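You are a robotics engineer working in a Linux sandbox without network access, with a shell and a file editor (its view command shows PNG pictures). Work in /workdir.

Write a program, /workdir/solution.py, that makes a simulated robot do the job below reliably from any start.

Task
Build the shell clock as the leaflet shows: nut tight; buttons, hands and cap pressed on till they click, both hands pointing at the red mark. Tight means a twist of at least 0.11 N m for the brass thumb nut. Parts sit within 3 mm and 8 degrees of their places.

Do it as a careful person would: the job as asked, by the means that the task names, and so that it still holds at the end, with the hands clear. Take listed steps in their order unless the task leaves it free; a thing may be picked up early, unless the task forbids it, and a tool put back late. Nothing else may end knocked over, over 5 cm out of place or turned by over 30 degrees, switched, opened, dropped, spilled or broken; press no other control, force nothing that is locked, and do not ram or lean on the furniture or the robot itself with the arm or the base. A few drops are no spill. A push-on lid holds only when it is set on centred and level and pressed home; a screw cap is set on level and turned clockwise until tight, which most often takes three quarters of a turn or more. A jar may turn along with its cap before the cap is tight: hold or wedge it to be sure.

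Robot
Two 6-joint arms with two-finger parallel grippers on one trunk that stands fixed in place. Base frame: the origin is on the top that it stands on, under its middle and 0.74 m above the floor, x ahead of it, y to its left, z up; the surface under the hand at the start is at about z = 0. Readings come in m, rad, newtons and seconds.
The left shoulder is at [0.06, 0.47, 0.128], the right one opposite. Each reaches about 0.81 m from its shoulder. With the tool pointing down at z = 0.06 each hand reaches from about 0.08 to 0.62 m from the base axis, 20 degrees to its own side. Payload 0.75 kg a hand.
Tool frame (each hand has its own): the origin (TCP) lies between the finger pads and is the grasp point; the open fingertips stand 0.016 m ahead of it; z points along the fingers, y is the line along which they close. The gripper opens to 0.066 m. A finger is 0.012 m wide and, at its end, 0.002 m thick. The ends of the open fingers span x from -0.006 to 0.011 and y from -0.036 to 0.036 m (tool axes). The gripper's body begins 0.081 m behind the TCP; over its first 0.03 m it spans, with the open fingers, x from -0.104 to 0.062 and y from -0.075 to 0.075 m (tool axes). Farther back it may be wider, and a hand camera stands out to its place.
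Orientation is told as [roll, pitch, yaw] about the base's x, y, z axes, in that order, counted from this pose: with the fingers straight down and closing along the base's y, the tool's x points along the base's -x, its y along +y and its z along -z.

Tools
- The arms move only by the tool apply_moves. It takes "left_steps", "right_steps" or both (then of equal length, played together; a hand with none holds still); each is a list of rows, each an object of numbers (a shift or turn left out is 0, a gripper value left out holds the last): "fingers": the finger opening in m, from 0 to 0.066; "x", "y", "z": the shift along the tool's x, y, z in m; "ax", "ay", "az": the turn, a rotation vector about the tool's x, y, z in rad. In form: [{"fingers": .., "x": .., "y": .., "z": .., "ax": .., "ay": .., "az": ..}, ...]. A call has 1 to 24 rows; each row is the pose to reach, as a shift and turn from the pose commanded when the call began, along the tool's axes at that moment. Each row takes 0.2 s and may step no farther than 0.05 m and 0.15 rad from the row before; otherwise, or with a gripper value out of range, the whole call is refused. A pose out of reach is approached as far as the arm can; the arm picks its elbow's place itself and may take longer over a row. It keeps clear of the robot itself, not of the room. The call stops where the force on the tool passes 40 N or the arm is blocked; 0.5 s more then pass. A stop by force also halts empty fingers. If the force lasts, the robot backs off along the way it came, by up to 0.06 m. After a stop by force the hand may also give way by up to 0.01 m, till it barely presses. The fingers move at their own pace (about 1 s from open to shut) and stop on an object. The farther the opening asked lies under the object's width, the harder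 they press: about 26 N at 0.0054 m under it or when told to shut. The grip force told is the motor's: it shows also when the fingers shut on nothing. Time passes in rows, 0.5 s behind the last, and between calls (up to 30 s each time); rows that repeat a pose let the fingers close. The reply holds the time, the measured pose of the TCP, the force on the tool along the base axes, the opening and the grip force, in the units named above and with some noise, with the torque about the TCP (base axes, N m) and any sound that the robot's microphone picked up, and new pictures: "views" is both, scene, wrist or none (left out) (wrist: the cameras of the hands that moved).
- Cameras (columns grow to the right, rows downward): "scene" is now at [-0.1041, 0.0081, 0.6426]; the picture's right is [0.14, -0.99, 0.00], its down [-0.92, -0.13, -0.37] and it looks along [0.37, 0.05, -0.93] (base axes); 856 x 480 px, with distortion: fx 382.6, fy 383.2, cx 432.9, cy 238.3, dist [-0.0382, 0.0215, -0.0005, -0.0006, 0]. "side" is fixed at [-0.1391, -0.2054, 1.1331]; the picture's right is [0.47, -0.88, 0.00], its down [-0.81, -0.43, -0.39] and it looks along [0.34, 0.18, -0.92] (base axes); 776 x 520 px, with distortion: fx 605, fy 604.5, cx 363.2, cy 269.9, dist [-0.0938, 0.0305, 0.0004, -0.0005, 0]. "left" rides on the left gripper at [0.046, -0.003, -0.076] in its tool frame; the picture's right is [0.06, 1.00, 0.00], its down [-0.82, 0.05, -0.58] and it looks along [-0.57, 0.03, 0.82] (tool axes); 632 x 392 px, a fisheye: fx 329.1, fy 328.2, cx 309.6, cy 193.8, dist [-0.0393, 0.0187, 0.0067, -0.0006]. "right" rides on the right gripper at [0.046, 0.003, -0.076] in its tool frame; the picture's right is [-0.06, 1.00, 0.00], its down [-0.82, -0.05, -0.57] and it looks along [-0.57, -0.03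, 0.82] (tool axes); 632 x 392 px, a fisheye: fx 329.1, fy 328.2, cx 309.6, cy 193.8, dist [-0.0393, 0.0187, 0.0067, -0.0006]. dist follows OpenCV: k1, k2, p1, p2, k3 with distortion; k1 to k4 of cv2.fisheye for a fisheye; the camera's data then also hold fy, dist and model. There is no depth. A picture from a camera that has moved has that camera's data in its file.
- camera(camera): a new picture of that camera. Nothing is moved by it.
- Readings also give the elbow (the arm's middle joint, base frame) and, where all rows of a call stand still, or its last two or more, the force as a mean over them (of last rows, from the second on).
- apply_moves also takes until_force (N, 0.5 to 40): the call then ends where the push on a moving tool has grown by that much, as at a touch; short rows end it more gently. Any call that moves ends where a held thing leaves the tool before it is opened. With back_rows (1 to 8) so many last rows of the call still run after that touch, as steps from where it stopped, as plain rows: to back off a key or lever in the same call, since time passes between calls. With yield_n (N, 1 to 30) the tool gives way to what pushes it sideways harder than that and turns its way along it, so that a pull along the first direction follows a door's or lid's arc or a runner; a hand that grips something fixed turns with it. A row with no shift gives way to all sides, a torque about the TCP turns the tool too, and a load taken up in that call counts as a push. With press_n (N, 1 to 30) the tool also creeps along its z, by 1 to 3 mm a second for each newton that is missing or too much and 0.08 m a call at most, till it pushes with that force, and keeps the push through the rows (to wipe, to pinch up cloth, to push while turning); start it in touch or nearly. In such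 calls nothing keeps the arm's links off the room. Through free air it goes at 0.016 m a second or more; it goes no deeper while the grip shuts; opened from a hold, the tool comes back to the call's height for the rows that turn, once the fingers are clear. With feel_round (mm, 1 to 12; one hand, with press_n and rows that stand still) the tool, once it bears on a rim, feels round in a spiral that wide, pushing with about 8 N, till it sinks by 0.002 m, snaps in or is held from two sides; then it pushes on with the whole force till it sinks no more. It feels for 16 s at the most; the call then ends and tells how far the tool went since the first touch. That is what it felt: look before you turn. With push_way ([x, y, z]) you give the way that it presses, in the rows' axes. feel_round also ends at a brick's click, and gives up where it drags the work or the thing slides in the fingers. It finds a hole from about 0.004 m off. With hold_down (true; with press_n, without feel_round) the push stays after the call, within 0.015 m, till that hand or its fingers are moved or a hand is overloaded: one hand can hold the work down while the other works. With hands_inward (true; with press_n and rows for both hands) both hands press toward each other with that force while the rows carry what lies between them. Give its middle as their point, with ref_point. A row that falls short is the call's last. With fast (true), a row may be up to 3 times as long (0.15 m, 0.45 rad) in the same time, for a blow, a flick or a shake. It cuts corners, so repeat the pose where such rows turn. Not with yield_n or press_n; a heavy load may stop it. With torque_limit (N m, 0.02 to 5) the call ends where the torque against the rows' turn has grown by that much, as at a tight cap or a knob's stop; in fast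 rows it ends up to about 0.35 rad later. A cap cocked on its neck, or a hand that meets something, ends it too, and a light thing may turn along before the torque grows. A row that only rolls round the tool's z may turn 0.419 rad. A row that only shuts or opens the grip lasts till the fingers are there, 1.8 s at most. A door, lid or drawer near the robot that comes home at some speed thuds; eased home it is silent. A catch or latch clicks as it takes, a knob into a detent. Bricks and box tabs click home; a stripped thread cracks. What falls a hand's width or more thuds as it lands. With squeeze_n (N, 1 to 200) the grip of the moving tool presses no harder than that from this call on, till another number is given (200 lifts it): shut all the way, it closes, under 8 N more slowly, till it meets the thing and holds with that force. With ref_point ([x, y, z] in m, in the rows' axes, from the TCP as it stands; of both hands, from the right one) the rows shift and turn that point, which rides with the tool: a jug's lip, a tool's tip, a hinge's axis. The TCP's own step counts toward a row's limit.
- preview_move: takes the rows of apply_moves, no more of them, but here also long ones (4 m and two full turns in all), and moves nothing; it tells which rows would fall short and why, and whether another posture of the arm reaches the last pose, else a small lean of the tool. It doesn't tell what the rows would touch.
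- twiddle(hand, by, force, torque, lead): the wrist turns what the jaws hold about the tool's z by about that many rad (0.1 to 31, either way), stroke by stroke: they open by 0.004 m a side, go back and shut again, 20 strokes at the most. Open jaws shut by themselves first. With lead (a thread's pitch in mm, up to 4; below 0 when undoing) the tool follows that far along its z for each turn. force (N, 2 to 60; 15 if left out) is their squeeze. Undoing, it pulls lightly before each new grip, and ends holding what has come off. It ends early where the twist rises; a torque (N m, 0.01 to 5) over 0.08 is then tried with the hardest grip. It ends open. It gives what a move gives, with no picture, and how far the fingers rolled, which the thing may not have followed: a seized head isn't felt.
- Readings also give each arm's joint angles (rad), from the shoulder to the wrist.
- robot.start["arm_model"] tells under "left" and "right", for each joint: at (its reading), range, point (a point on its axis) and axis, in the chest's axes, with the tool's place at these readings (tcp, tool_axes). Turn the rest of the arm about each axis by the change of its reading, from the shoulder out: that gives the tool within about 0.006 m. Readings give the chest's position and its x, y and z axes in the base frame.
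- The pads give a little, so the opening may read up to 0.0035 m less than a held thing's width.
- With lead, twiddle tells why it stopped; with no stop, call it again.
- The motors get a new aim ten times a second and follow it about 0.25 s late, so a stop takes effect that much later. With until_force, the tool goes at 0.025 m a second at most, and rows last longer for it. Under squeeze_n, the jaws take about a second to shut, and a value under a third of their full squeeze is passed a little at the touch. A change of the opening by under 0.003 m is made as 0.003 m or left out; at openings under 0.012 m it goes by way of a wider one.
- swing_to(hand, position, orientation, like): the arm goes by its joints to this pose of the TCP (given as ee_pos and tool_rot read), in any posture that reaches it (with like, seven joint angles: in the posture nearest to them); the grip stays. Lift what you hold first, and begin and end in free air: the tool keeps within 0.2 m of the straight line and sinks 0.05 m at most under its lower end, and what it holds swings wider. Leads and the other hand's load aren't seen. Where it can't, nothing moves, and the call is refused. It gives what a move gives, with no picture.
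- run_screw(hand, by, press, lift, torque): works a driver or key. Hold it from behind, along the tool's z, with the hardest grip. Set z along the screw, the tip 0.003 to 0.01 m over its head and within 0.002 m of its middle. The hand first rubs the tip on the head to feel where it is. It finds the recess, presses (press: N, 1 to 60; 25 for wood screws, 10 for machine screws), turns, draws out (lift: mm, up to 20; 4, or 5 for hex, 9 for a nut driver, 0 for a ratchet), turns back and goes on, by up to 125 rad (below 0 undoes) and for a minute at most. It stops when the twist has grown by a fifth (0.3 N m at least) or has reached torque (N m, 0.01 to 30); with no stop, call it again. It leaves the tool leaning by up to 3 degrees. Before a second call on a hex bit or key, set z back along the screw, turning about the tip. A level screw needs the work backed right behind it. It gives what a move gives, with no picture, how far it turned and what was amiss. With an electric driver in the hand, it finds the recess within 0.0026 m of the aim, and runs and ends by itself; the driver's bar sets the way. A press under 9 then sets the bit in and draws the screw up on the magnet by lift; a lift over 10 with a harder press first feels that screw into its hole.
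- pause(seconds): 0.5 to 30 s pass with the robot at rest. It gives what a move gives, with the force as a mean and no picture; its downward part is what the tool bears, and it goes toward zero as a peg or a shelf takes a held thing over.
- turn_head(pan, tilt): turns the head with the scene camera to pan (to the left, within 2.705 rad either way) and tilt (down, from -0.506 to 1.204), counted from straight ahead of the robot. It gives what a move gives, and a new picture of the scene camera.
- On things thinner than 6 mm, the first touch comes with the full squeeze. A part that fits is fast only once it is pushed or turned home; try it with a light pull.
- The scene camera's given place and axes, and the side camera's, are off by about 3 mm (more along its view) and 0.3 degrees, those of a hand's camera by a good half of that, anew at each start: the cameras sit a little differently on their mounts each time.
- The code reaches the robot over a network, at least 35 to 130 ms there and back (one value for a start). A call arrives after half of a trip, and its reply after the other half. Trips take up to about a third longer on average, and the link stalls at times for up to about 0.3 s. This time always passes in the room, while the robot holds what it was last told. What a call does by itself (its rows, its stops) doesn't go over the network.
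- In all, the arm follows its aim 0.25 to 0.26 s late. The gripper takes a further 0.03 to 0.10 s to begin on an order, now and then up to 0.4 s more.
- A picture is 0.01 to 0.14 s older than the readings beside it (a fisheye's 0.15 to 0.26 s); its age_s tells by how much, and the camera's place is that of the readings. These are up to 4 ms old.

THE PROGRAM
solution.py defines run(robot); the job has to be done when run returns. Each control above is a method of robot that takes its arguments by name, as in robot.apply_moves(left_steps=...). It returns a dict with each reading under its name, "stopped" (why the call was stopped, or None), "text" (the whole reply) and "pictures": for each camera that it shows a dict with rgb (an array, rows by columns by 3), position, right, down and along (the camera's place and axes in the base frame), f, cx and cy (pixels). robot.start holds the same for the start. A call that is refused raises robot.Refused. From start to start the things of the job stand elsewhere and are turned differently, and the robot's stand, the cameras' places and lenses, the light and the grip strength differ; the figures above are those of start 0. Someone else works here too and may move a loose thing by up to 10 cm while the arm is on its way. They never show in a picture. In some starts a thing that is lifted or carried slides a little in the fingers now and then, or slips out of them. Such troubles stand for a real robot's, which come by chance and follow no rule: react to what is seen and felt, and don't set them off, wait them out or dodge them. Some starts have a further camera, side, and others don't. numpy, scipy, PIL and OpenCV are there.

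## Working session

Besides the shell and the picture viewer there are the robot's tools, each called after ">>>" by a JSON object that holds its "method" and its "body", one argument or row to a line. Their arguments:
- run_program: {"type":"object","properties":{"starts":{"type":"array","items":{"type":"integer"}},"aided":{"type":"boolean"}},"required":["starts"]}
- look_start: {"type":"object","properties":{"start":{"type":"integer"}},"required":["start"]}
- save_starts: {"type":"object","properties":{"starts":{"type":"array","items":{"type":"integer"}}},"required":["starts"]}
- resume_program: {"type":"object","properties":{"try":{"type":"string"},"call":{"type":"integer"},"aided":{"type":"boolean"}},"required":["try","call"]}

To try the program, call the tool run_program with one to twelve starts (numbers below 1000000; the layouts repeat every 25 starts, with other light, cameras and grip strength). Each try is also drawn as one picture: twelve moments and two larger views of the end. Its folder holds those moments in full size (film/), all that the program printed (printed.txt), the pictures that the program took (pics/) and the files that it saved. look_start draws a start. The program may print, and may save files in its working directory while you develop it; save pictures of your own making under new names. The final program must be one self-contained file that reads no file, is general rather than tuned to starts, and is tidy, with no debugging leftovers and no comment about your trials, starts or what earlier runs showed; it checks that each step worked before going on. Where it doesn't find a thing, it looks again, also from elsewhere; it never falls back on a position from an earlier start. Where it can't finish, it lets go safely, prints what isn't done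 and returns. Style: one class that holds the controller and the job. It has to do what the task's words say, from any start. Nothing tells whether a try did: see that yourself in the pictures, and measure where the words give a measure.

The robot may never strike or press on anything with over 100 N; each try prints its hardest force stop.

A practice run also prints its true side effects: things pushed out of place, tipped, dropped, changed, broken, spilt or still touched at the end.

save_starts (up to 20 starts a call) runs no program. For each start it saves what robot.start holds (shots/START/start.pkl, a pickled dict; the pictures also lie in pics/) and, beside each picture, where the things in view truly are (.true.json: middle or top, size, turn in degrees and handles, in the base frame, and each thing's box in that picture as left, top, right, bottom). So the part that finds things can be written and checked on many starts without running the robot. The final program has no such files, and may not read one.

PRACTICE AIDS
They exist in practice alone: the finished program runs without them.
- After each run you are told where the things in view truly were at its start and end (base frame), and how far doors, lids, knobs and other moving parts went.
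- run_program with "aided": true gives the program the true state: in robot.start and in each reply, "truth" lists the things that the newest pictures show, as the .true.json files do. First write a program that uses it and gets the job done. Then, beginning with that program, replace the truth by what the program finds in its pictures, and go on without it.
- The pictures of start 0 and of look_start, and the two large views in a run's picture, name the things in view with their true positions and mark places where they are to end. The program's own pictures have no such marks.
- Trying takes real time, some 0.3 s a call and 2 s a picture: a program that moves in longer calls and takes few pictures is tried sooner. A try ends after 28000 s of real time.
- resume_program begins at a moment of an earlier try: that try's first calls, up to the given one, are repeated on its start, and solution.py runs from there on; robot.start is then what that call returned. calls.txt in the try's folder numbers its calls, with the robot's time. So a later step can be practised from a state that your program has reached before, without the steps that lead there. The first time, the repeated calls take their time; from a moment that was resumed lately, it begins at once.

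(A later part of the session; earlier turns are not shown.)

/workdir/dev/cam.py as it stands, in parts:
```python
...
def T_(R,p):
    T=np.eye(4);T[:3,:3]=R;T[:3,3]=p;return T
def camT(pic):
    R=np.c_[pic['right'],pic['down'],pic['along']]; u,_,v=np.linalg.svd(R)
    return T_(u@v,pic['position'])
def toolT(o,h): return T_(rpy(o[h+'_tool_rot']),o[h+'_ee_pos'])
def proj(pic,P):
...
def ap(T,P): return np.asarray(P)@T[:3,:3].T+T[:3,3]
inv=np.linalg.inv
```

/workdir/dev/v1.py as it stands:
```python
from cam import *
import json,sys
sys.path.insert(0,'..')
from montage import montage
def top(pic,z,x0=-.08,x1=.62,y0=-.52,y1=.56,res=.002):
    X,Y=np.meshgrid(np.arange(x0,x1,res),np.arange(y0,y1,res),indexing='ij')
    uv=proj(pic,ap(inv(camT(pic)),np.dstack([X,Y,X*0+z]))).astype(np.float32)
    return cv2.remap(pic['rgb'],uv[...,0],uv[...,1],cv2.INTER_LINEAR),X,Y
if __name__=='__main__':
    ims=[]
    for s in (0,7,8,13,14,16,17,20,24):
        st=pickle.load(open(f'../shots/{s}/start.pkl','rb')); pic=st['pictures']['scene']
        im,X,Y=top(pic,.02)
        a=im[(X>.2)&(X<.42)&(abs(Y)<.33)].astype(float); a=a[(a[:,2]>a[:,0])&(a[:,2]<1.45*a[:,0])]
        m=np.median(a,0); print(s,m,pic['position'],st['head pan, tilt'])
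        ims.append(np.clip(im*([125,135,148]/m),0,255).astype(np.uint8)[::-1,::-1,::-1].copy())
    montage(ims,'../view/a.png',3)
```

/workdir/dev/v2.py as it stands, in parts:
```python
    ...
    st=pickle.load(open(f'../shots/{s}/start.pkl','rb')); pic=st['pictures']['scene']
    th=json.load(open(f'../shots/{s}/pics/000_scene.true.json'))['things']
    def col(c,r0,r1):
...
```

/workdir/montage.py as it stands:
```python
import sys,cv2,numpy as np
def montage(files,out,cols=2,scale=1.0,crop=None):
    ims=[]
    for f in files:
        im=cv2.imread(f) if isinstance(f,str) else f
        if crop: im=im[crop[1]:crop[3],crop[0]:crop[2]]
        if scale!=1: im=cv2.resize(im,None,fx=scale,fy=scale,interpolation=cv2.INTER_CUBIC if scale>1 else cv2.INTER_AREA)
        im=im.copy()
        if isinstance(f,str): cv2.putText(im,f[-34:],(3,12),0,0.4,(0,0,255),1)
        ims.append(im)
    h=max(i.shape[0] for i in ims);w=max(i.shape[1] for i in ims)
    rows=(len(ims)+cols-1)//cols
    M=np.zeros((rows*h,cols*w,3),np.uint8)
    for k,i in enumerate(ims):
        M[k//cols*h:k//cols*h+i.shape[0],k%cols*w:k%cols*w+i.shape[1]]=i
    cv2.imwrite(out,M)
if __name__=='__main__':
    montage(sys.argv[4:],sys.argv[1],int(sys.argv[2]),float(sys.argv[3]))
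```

View /workdir/view/a.png

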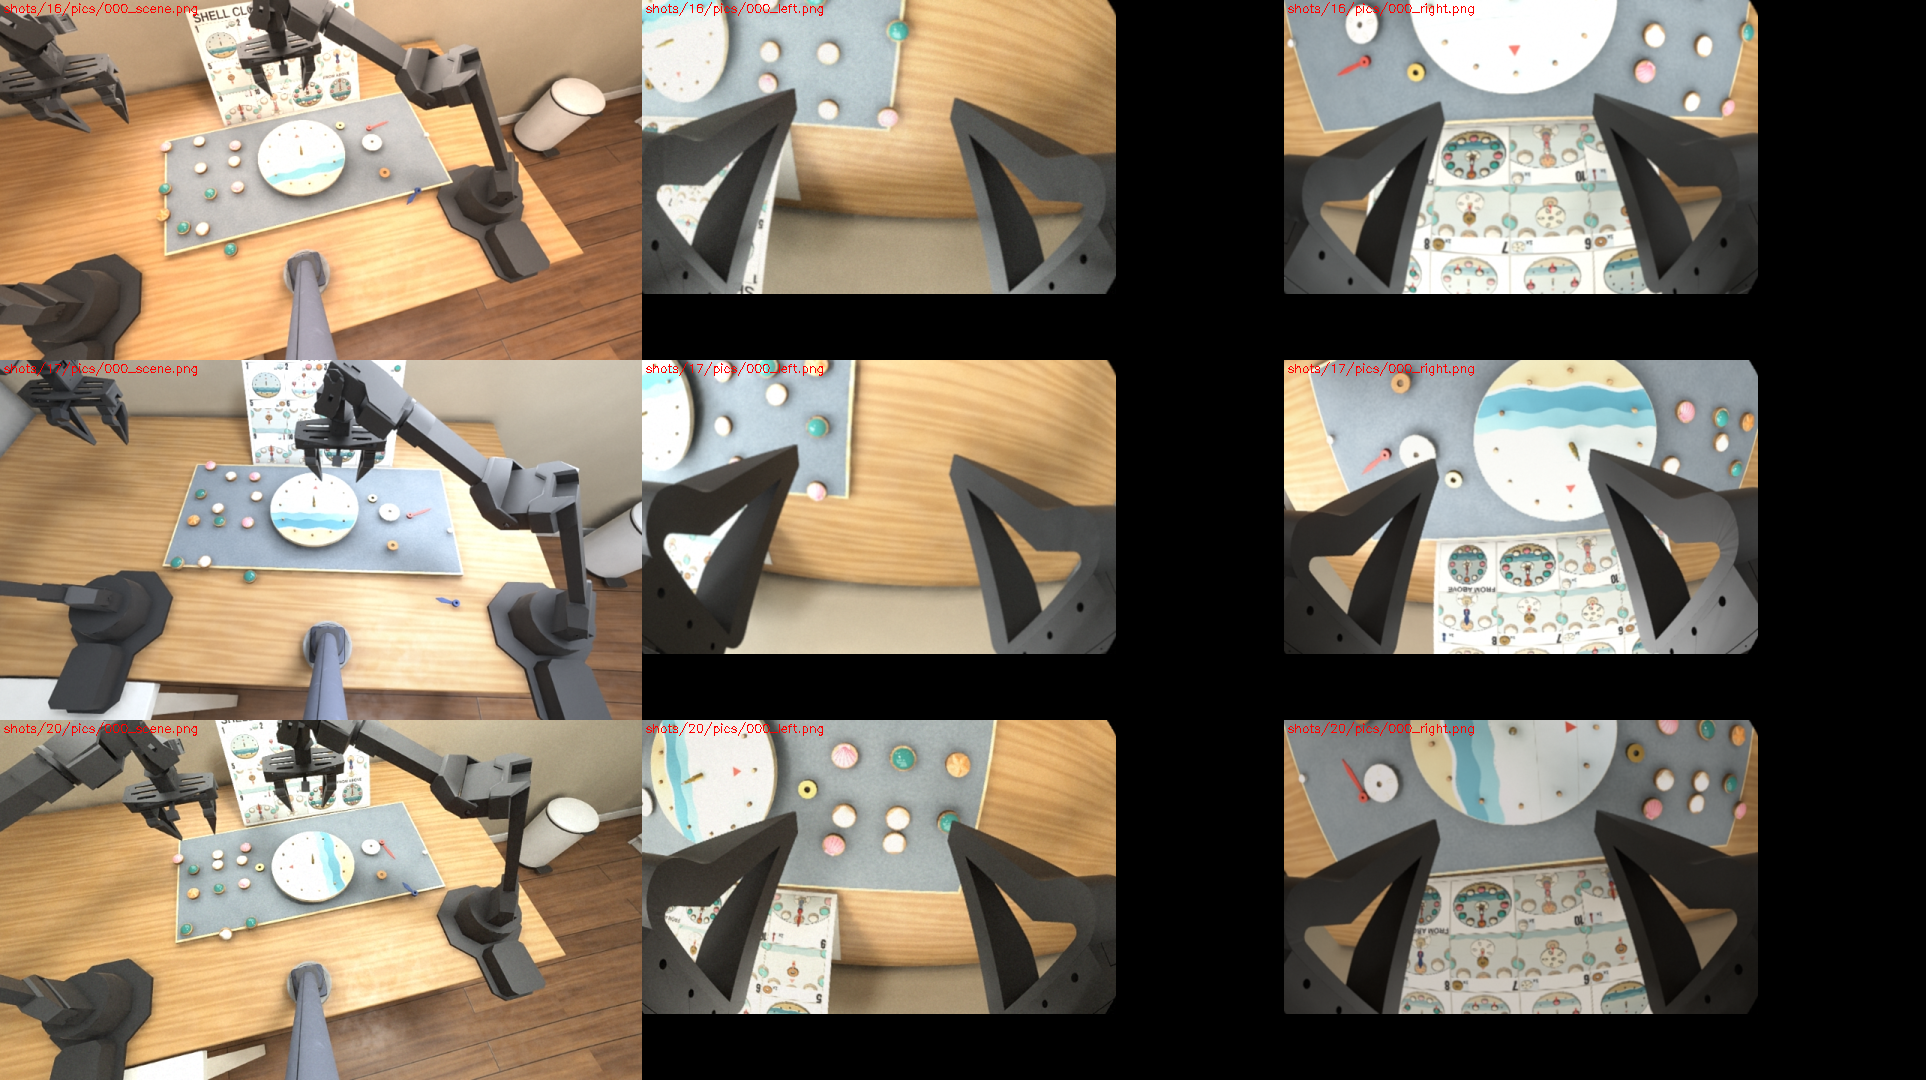

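```bash
cd /workdir/dev; cat > v3.py <<'E'
from v1 import *
import os,time
RES=.002
def topv(pic,z): return top(pic,z,-.08,.62,-.62,.62,RES)
def lab(rgb): return cv2.cvtColor(np.float32(rgb)/255,cv2.COLOR_RGB2Lab)*np.float32([1,1.3,1.3])
def edges(im,cap=4):
    L=cv2.GaussianBlur(lab(im),(0,0),.8); gx,gy=np.gradient(L,axis=(0,1))
    E=[]
    tot=np.sqrt((gx*gx+gy*gy).sum(2))+1e-6
    for a in np.arange(12)*np.pi/12:
        e=np.linalg.norm(gx*np.cos(a)+gy*np.sin(a),axis=2)
        E.append(np.float32(np.minimum(tot,cap)/cap*(e/tot)**4))
    return E
def ring(E,r):
    S=0
    for k in range(24):
        a=k*np.pi/12; M=np.float32([[1,0,-r/RES*np.sin(a)],[0,1,-r/RES*np.cos(a)]])
        S=S+cv2.warpAffine(E[k%12],M,E[0].shape[::-1])
    return S/24
if __name__=='__main__':
  ims=[]
  for s in sorted(map(int,os.listdir('../shots'))):
    st=pickle.load(open(f'../shots/{s}/start.pkl','rb')); pic=st['pictures']['scene']
    th=json.load(open(f'../shots/{s}/pics/000_scene.true.json'))['things']
    t0=time.time()
    im,X,Y=topv(pic,.042); S=ring(edges(im),.115); k=S.argmax(); c=np.array([X.flat[k],Y.flat[k]])
    f=[t for t in th if 'face' in t['name']][0]
    d=np.hypot(X-c[0],Y-c[1]); a=im.astype(float)
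    w=np.clip((a[...,2]-a[...,0])/a[...,2]-.15,0,.2)*(d<.11)
    yaw=np.degrees(np.arctan2(-(w*(Y-c[1])).sum(),-(w*(X-c[0])).sum()))
    second=S[d>.02].max()
    im,X,Y=topv(pic,.021); E=edges(im)
    Ss={r:ring(E,r) for r in (.007,.0125,.014,.016,.027)}
    out={}
    for t in th:
        if 'face' in t['name']: continue
        r=t['size'][0]/2; r=min(Ss,key=lambda x:abs(x-r)); m=np.hypot(X-t['centre'][0],Y-t['centre'][1])<.009
        out.setdefault(t['name'].split()[-2][:4],[]).append(Ss[r][m].max())
    print(s,((c-f['centre'][:2])*1000).round(0),round((yaw-f['yaw']-90+180)%360-180,1),'%.2f %.2f'%(S.max(),second),{k:round(float(min(v)),2) for k,v in out.items()},round(time.time()-t0,1))
    if s in (8,16,24): ims+=[np.uint8(np.clip(Ss[r]*300,0,255))[::-1,::-1,None].repeat(3,2) for r in (.007,.016)]+[im[::-1,::-1,::-1]]
  montage(ims,'../view/a.png',3)
E
python v3.py
```

```text
0 [ 4. -2.] nan 0.99 0.48 {'cork': 0.98, 'sand': 0.98, 'star': 0.82, 'scal': 0.86, 'cock': 0.92, 'glas': 0.82, 'thum': 0.96} 0.5
1 [ 4. -2.] 0.1 0.99 0.47 {'cork': 0.98, 'sand': 0.99, 'star': 0.96, 'scal': 0.86, 'cock': 0.87, 'glas': 0.82, 'thum': 0.97} 0.4
2 [ 6. -4.] nan 0.99 0.42 {'cork': 0.98, 'sand': 0.97, 'star': 0.8, 'scal': 0.93, 'cock': 0.89, 'glas': 0.89, 'thum': 0.97} 0.3
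3 [0. 8.] nan 0.99 0.48 {'cork': 0.97, 'sand': 0.98, 'star': 0.95, 'scal': 0.75, 'cock': 0.91, 'glas': 0.82, 'thum': 0.93} 0.3
4 [-4.  2.] nan 0.99 0.46 {'cork': 0.98, 'sand': 0.99, 'star': 0.94, 'scal': 0.82, 'cock': 0.93, 'glas': 0.87, 'thum': 0.96} 0.3
5 [ 6. -1.] 0.9 0.95 0.47 {'cork': 0.96, 'sand': 0.9, 'star': 0.85, 'scal': 0.87, 'cock': 0.92, 'glas': 0.85, 'thum': 0.96} 0.3
6 [-6.  0.] nan 0.99 0.45 {'cork': 0.97, 'sand': 0.99, 'star': 0.95, 'scal': 0.85, 'cock': 0.94, 'glas': 0.85, 'thum': 0.97} 0.3
7 [ 6. -2.] -0.4 0.99 0.49 {'cork': 0.98, 'sand': 0.98, 'star': 0.95, 'scal': 0.75, 'cock': 0.79, 'glas': 0.85, 'thum': 0.96} 0.3
8 [ 8. -2.] nan 0.95 0.48 {'cork': 0.97, 'sand': 0.85, 'star': 0.74, 'scal': 0.72, 'cock': 0.59, 'glas': 0.78, 'thum': 0.93} 0.3
9 [-6.  4.] -0.2 0.99 0.49 {'cork': 0.96, 'sand': 0.99, 'star': 0.83, 'scal': 0.93, 'cock': 0.88, 'glas': 0.81, 'thum': 0.95} 0.3
10 [ 0. -2.] -0.1 0.99 0.46 {'cork': 0.98, 'sand': 0.98, 'star': 0.95, 'scal': 0.86, 'cock': 0.76, 'glas': 0.85, 'thum': 0.97} 0.3
11 [ 2. -2.] nan 0.98 0.45 {'cork': 0.98, 'sand': 0.98, 'star': 0.78, 'scal': 0.91, 'cock': 0.94, 'glas': 0.88, 'thum': 0.96} 0.3
12 [2. 6.] nan 0.99 0.47 {'cork': 0.98, 'sand': 0.99, 'star': 0.95, 'scal': 0.83, 'cock': 0.89, 'glas': 0.8, 'thum': 0.97} 0.3
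13 [0. 1.] nan 0.98 0.50 {'cork': 0.96, 'sand': 0.97, 'star': 0.78, 'scal': 0.85, 'cock': 0.91, 'glas': 0.85, 'thum': 0.94} 0.3
14 [ 4. -5.] nan 0.98 0.45 {'cork': 0.97, 'sand': 0.99, 'star': 0.96, 'scal': 0.93, 'cock': 0.94, 'glas': 0.84, 'thum': 0.97} 0.3
15 [ 2. -2.] nan 0.99 0.47 {'cork': 0.98, 'sand': 0.98, 'star': 0.96, 'scal': 0.94, 'cock': 0.91, 'glas': 0.88, 'thum': 0.95} 0.3
16 [ 0. -4.] nan 0.99 0.49 {'cork': 0.98, 'sand': 0.98, 'star': 0.75, 'scal': 0.81, 'cock': 0.92, 'glas': 0.83, 'thum': 0.94} 0.3
17 [-2. -2.] nan 0.95 0.47 {'cork': 0.96, 'sand': 0.98, 'star': 0.95, 'scal': 0.83, 'cock': 0.88, 'glas': 0.86, 'thum': 0.92} 0.3
18 [4. 4.] nan 0.99 0.51 {'cork': 0.96, 'sand': 0.97, 'star': 0.96, 'scal': 0.46, 'cock': 0.92, 'glas': 0.86, 'thum': 0.95} 0.3
19 [0. 0.] nan 0.99 0.46 {'cork': 0.98, 'sand': 0.99, 'star': 0.87, 'scal': 0.89, 'cock': 0.87, 'glas': 0.86, 'thum': 0.97} 0.3
20 [ 4. -2.] nan 0.96 0.56 {'cork': 0.96, 'sand': 0.96, 'star': 0.94, 'scal': 0.86, 'cock': 0.79, 'glas': 0.84, 'thum': 0.96} 0.3
21 [0. 8.] nan 0.96 0.41 {'cork': 0.95, 'sand': 0.98, 'star': 0.83, 'scal': 0.95, 'cock': 0.95, 'glas': 0.85, 'thum': 0.95} 0.3
22 [4. 2.] nan 0.97 0.53 {'cork': 0.98, 'sand': 0.97, 'star': 0.95, 'scal': 0.89, 'cock': 0.92, 'glas': 0.89, 'thum': 0.94} 0.3
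23 [-4.  4.] nan 0.99 0.48 {'cork': 0.98, 'sand': 0.97, 'star': 0.86, 'scal': 0.86, 'cock': 0.92, 'glas': 0.87, 'thum': 0.96} 0.3
24 [ 2. -3.] nan 0.99 0.49 {'cork': 0.98, 'sand': 0.99, 'star': 0.84, 'scal': 0.94, 'cock': 0.89, 'glas': 0.86, 'thum': 0.96} 0.3
25 [4. 2.] nan 0.99 0.45 {'cork': 0.98, 'sand': 0.99, 'star': 0.84, 'scal': 0.87, 'cock': 0.92, 'glas': 0.82, 'thum': 0.97} 0.3
26 [6. 4.] nan 0.97 0.53 {'cork': 0.98, 'sand': 0.99, 'star': 0.95, 'scal': 0.83, 'cock': 0.78, 'glas': 0.83, 'thum': 0.96} 0.3
27 [0. 0.] nan 0.98 0.44 {'cork': 0.98, 'sand': 0.99, 'star': 0.8, 'scal': 0.91, 'cock': 0.93, 'glas': 0.88, 'thum': 0.97} 0.3
28 [-6.  4.] nan 0.93 0.49 {'cork': 0.97, 'sand': 0.99, 'star': 0.95, 'scal': 0.85, 'cock': 0.94, 'glas': 0.81, 'thum': 0.96} 0.3
33 [0. 2.] nan 0.99 0.50 {'cork': 0.98, 'sand': 0.99, 'star': 0.8, 'scal': 0.91, 'cock': 0.42, 'glas': 0.83, 'thum': 0.97} 0.3
38 [-6.  3.] nan 0.98 0.49 {'cork': 0.97, 'sand': 0.98, 'star': 0.81, 'scal': 0.85, 'cock': 0.37, 'glas': 0.82, 'thum': 0.96} 0.3
39 [2. 5.] nan 0.97 0.48 {'cork': 0.96, 'sand': 0.98, 'star': 0.96, 'scal': 0.93, 'cock': 0.93, 'glas': 0.85, 'thum': 0.95} 0.3
58 [2. 4.] nan 0.99 0.47 {'cork': 0.98, 'sand': 0.99, 'star': 0.8, 'scal': 0.91, 'cock': 0.59, 'glas': 0.86, 'thum': 0.97} 0.3
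108 [ 4. -2.] 0.2 0.98 0.45 {'cork': 0.98, 'sand': 0.99, 'star': 0.79, 'scal': 0.89, 'cock': 0.47, 'glas': 0.84, 'thum': 0.96} 0.3
1003 [-2. -2.] 2.6 0.99 0.44 {'cork': 0.97, 'sand': 0.99, 'star': 0.95, 'scal': 0.87, 'cock': 0.94, 'glas': 0.82, 'thum': 0.97} 0.3
1008 [-2. -2.] nan 0.98 0.47 {'cork': 0.98, 'sand': 0.98, 'star': 0.76, 'scal': 0.88, 'cock': 0.4, 'glas': 0.86, 'thum': 0.96} 0.3/workdir/dev/v3.py:29: RuntimeWarning: invalid value encountered in divide
  w=np.clip((a[...,2]-a[...,0])/a[...,2]-.15,0,.2)*(d<.11)
/workdir/dev/v3.py:29: RuntimeWarning: divide by zero encountered in divide
  w=np.clip((a[...,2]-a[...,0])/a[...,2]-.15,0,.2)*(d<.11)
```

View /workdir/view/a.png

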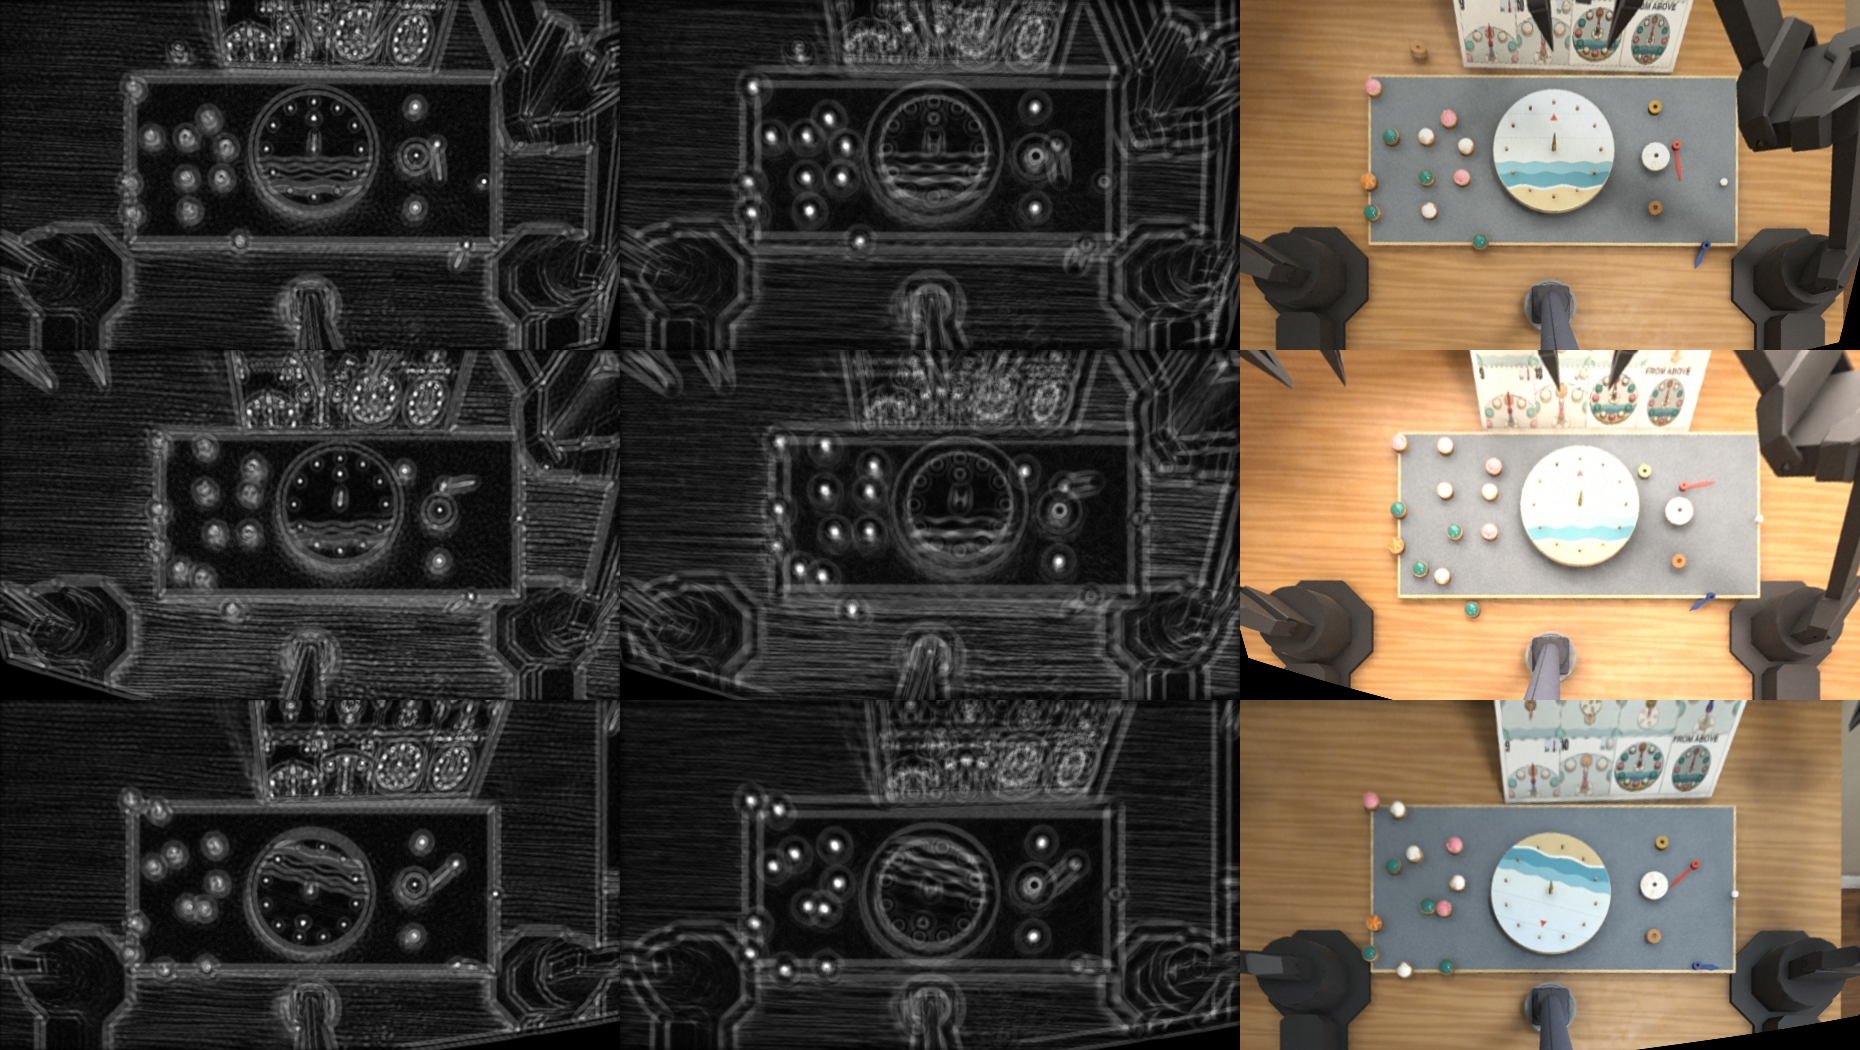

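```bash
cd /workdir/dev; cat > f1.py <<'E'
from cam import *
from scipy.optimize import least_squares
st,log=pickle.load(open('../runs/006_start2/log.pkl','rb'))
pic=st['pictures']['left']
M=T_(Rot.from_euler('xyz',[-35.1,0,86.55],degrees=True).as_matrix(),[.0464,-.003,-.076])
F={'tipnear':[(203,120),(255,121),(282,122),(310,123)],'tipfar':[(206,148),(255,150),(282,151),None],'apex':[(181,166),(238,169),(271,171),None],'wcorner':[(85,247),(167,258),(218,265),(279,269)],'outer':[(34,177),(96,178),(133,179),(178,181)]}
ops=[.066,.033,.016,0]
for k,v in F.items():
    def res(p): return np.concatenate([proj(pic,ap(inv(M),[p[0],-(o/2+p[1]),p[2]]))-u for o,u in zip(ops,v) if u])
    r=least_squares(res,[0,0,0]); print(k,r.x*1000,r.fun.round(1))
# mount constancy within a run
last=None
for n,k,o in log:
    if 'left_ee_pos' in o: last=o
    if n=='camera' and k['camera']=='left':
        m=inv(toolT(last,'left'))@camT(o['pictures']['left']); print(m[:3,3]*1000,Rot.from_matrix(m[:3,:3]).as_euler('xyz',degrees=True).round(2))
import os
for h in ('left','right'):
    a=np.median([pickle.load(open(f'../shots/{s}/start.pkl','rb'))['pictures'][h]['rgb'] for s in os.listdir('../shots')],0)
    cv2.imwrite(f'../view/med_{h}.png',cv2.resize(np.uint8(255*(a[...,::-1]/255)**.6),None,fx=2,fy=2,interpolation=cv2.INTER_CUBIC))
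print([(pickle.load(open(f'../shots/{s}/start.pkl','rb'))['pictures']['left'][k]) for s in (0,1,2,3) for k in ('f','cx','cy')])
E
python f1.py; cd ..; python montage.py view/a.png 1 1 view/med_left.png view/med_right.png
```

```text
tipnear [ 8.1096  0.7326 15.4873] [-0.1  0.1 -0.2 -0.1  0.8 -0.1 -0.5  0.2]
tipfar [-2.2371  0.8719 16.2472] [-0.1  0.3  0.3 -0.2 -0.2 -0.1]
apex [ 1.9329  2.5015 -2.8057] [-0.3  0.8  0.7 -0.1 -0.4 -0.7]
wcorner [ 11.3852   5.5982 -44.8635] [-1.8  0.4  0.6  1.   3.3 -0.6 -2.6 -0.7]
outer [ 19.1638  21.915  -35.604 ] [ 0.4 -1.4 -1.3 -0.   1.3  0.6 -0.4  0.5]
[ 47.0165  -2.3128 -76.1543] [-35.09   0.06  86.65]
[ 47.1165  -2.3131 -76.1544] [-35.1    0.06  86.7 ]
[ 46.765   -1.9883 -76.3448] [-35.01   0.06  86.7 ]
[ 46.8849  -2.3743 -76.0275] [-34.99   0.05  86.61]
[ 46.7324  -2.1756 -76.1133] [-34.97   0.01  86.62]
[ 46.8602  -2.5899 -76.1352] [-35.04   0.07  86.68]
[ 46.6646  -2.2614 -76.1214] [-35.02   0.04  86.56]
[ 46.8604  -2.4379 -75.8349] [-34.97  -0.    86.57]
[ 47.2804  -2.1    -75.9645] [-35.03  -0.03  86.66]
[ 46.6     -2.5312 -75.8841] [-34.99   0.06  86.66]
[ 46.8521  -2.328  -75.9998] [-35.05  -0.03  86.59]
[ 46.5857  -2.452  -75.9791] [-35.06   0.05  86.61]
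[ 46.959   -2.2858 -76.0403] [-35.06   0.01  86.63]
[ 46.845   -2.4023 -76.259 ] [-34.99   0.08  86.64]
[ 47.0894  -2.5399 -76.0904] [-34.99   0.14  86.6 ]
[ 46.6644  -2.4139 -76.2427] [-34.97   0.04  86.65]
[ 46.76    -2.171  -76.2726] [-34.98   0.08  86.63]
[329.1, 309.6, 193.8, 329.1, 309.6, 193.8, 329.1, 309.6, 193.8, 329.1, 309.6, 193.8]
```

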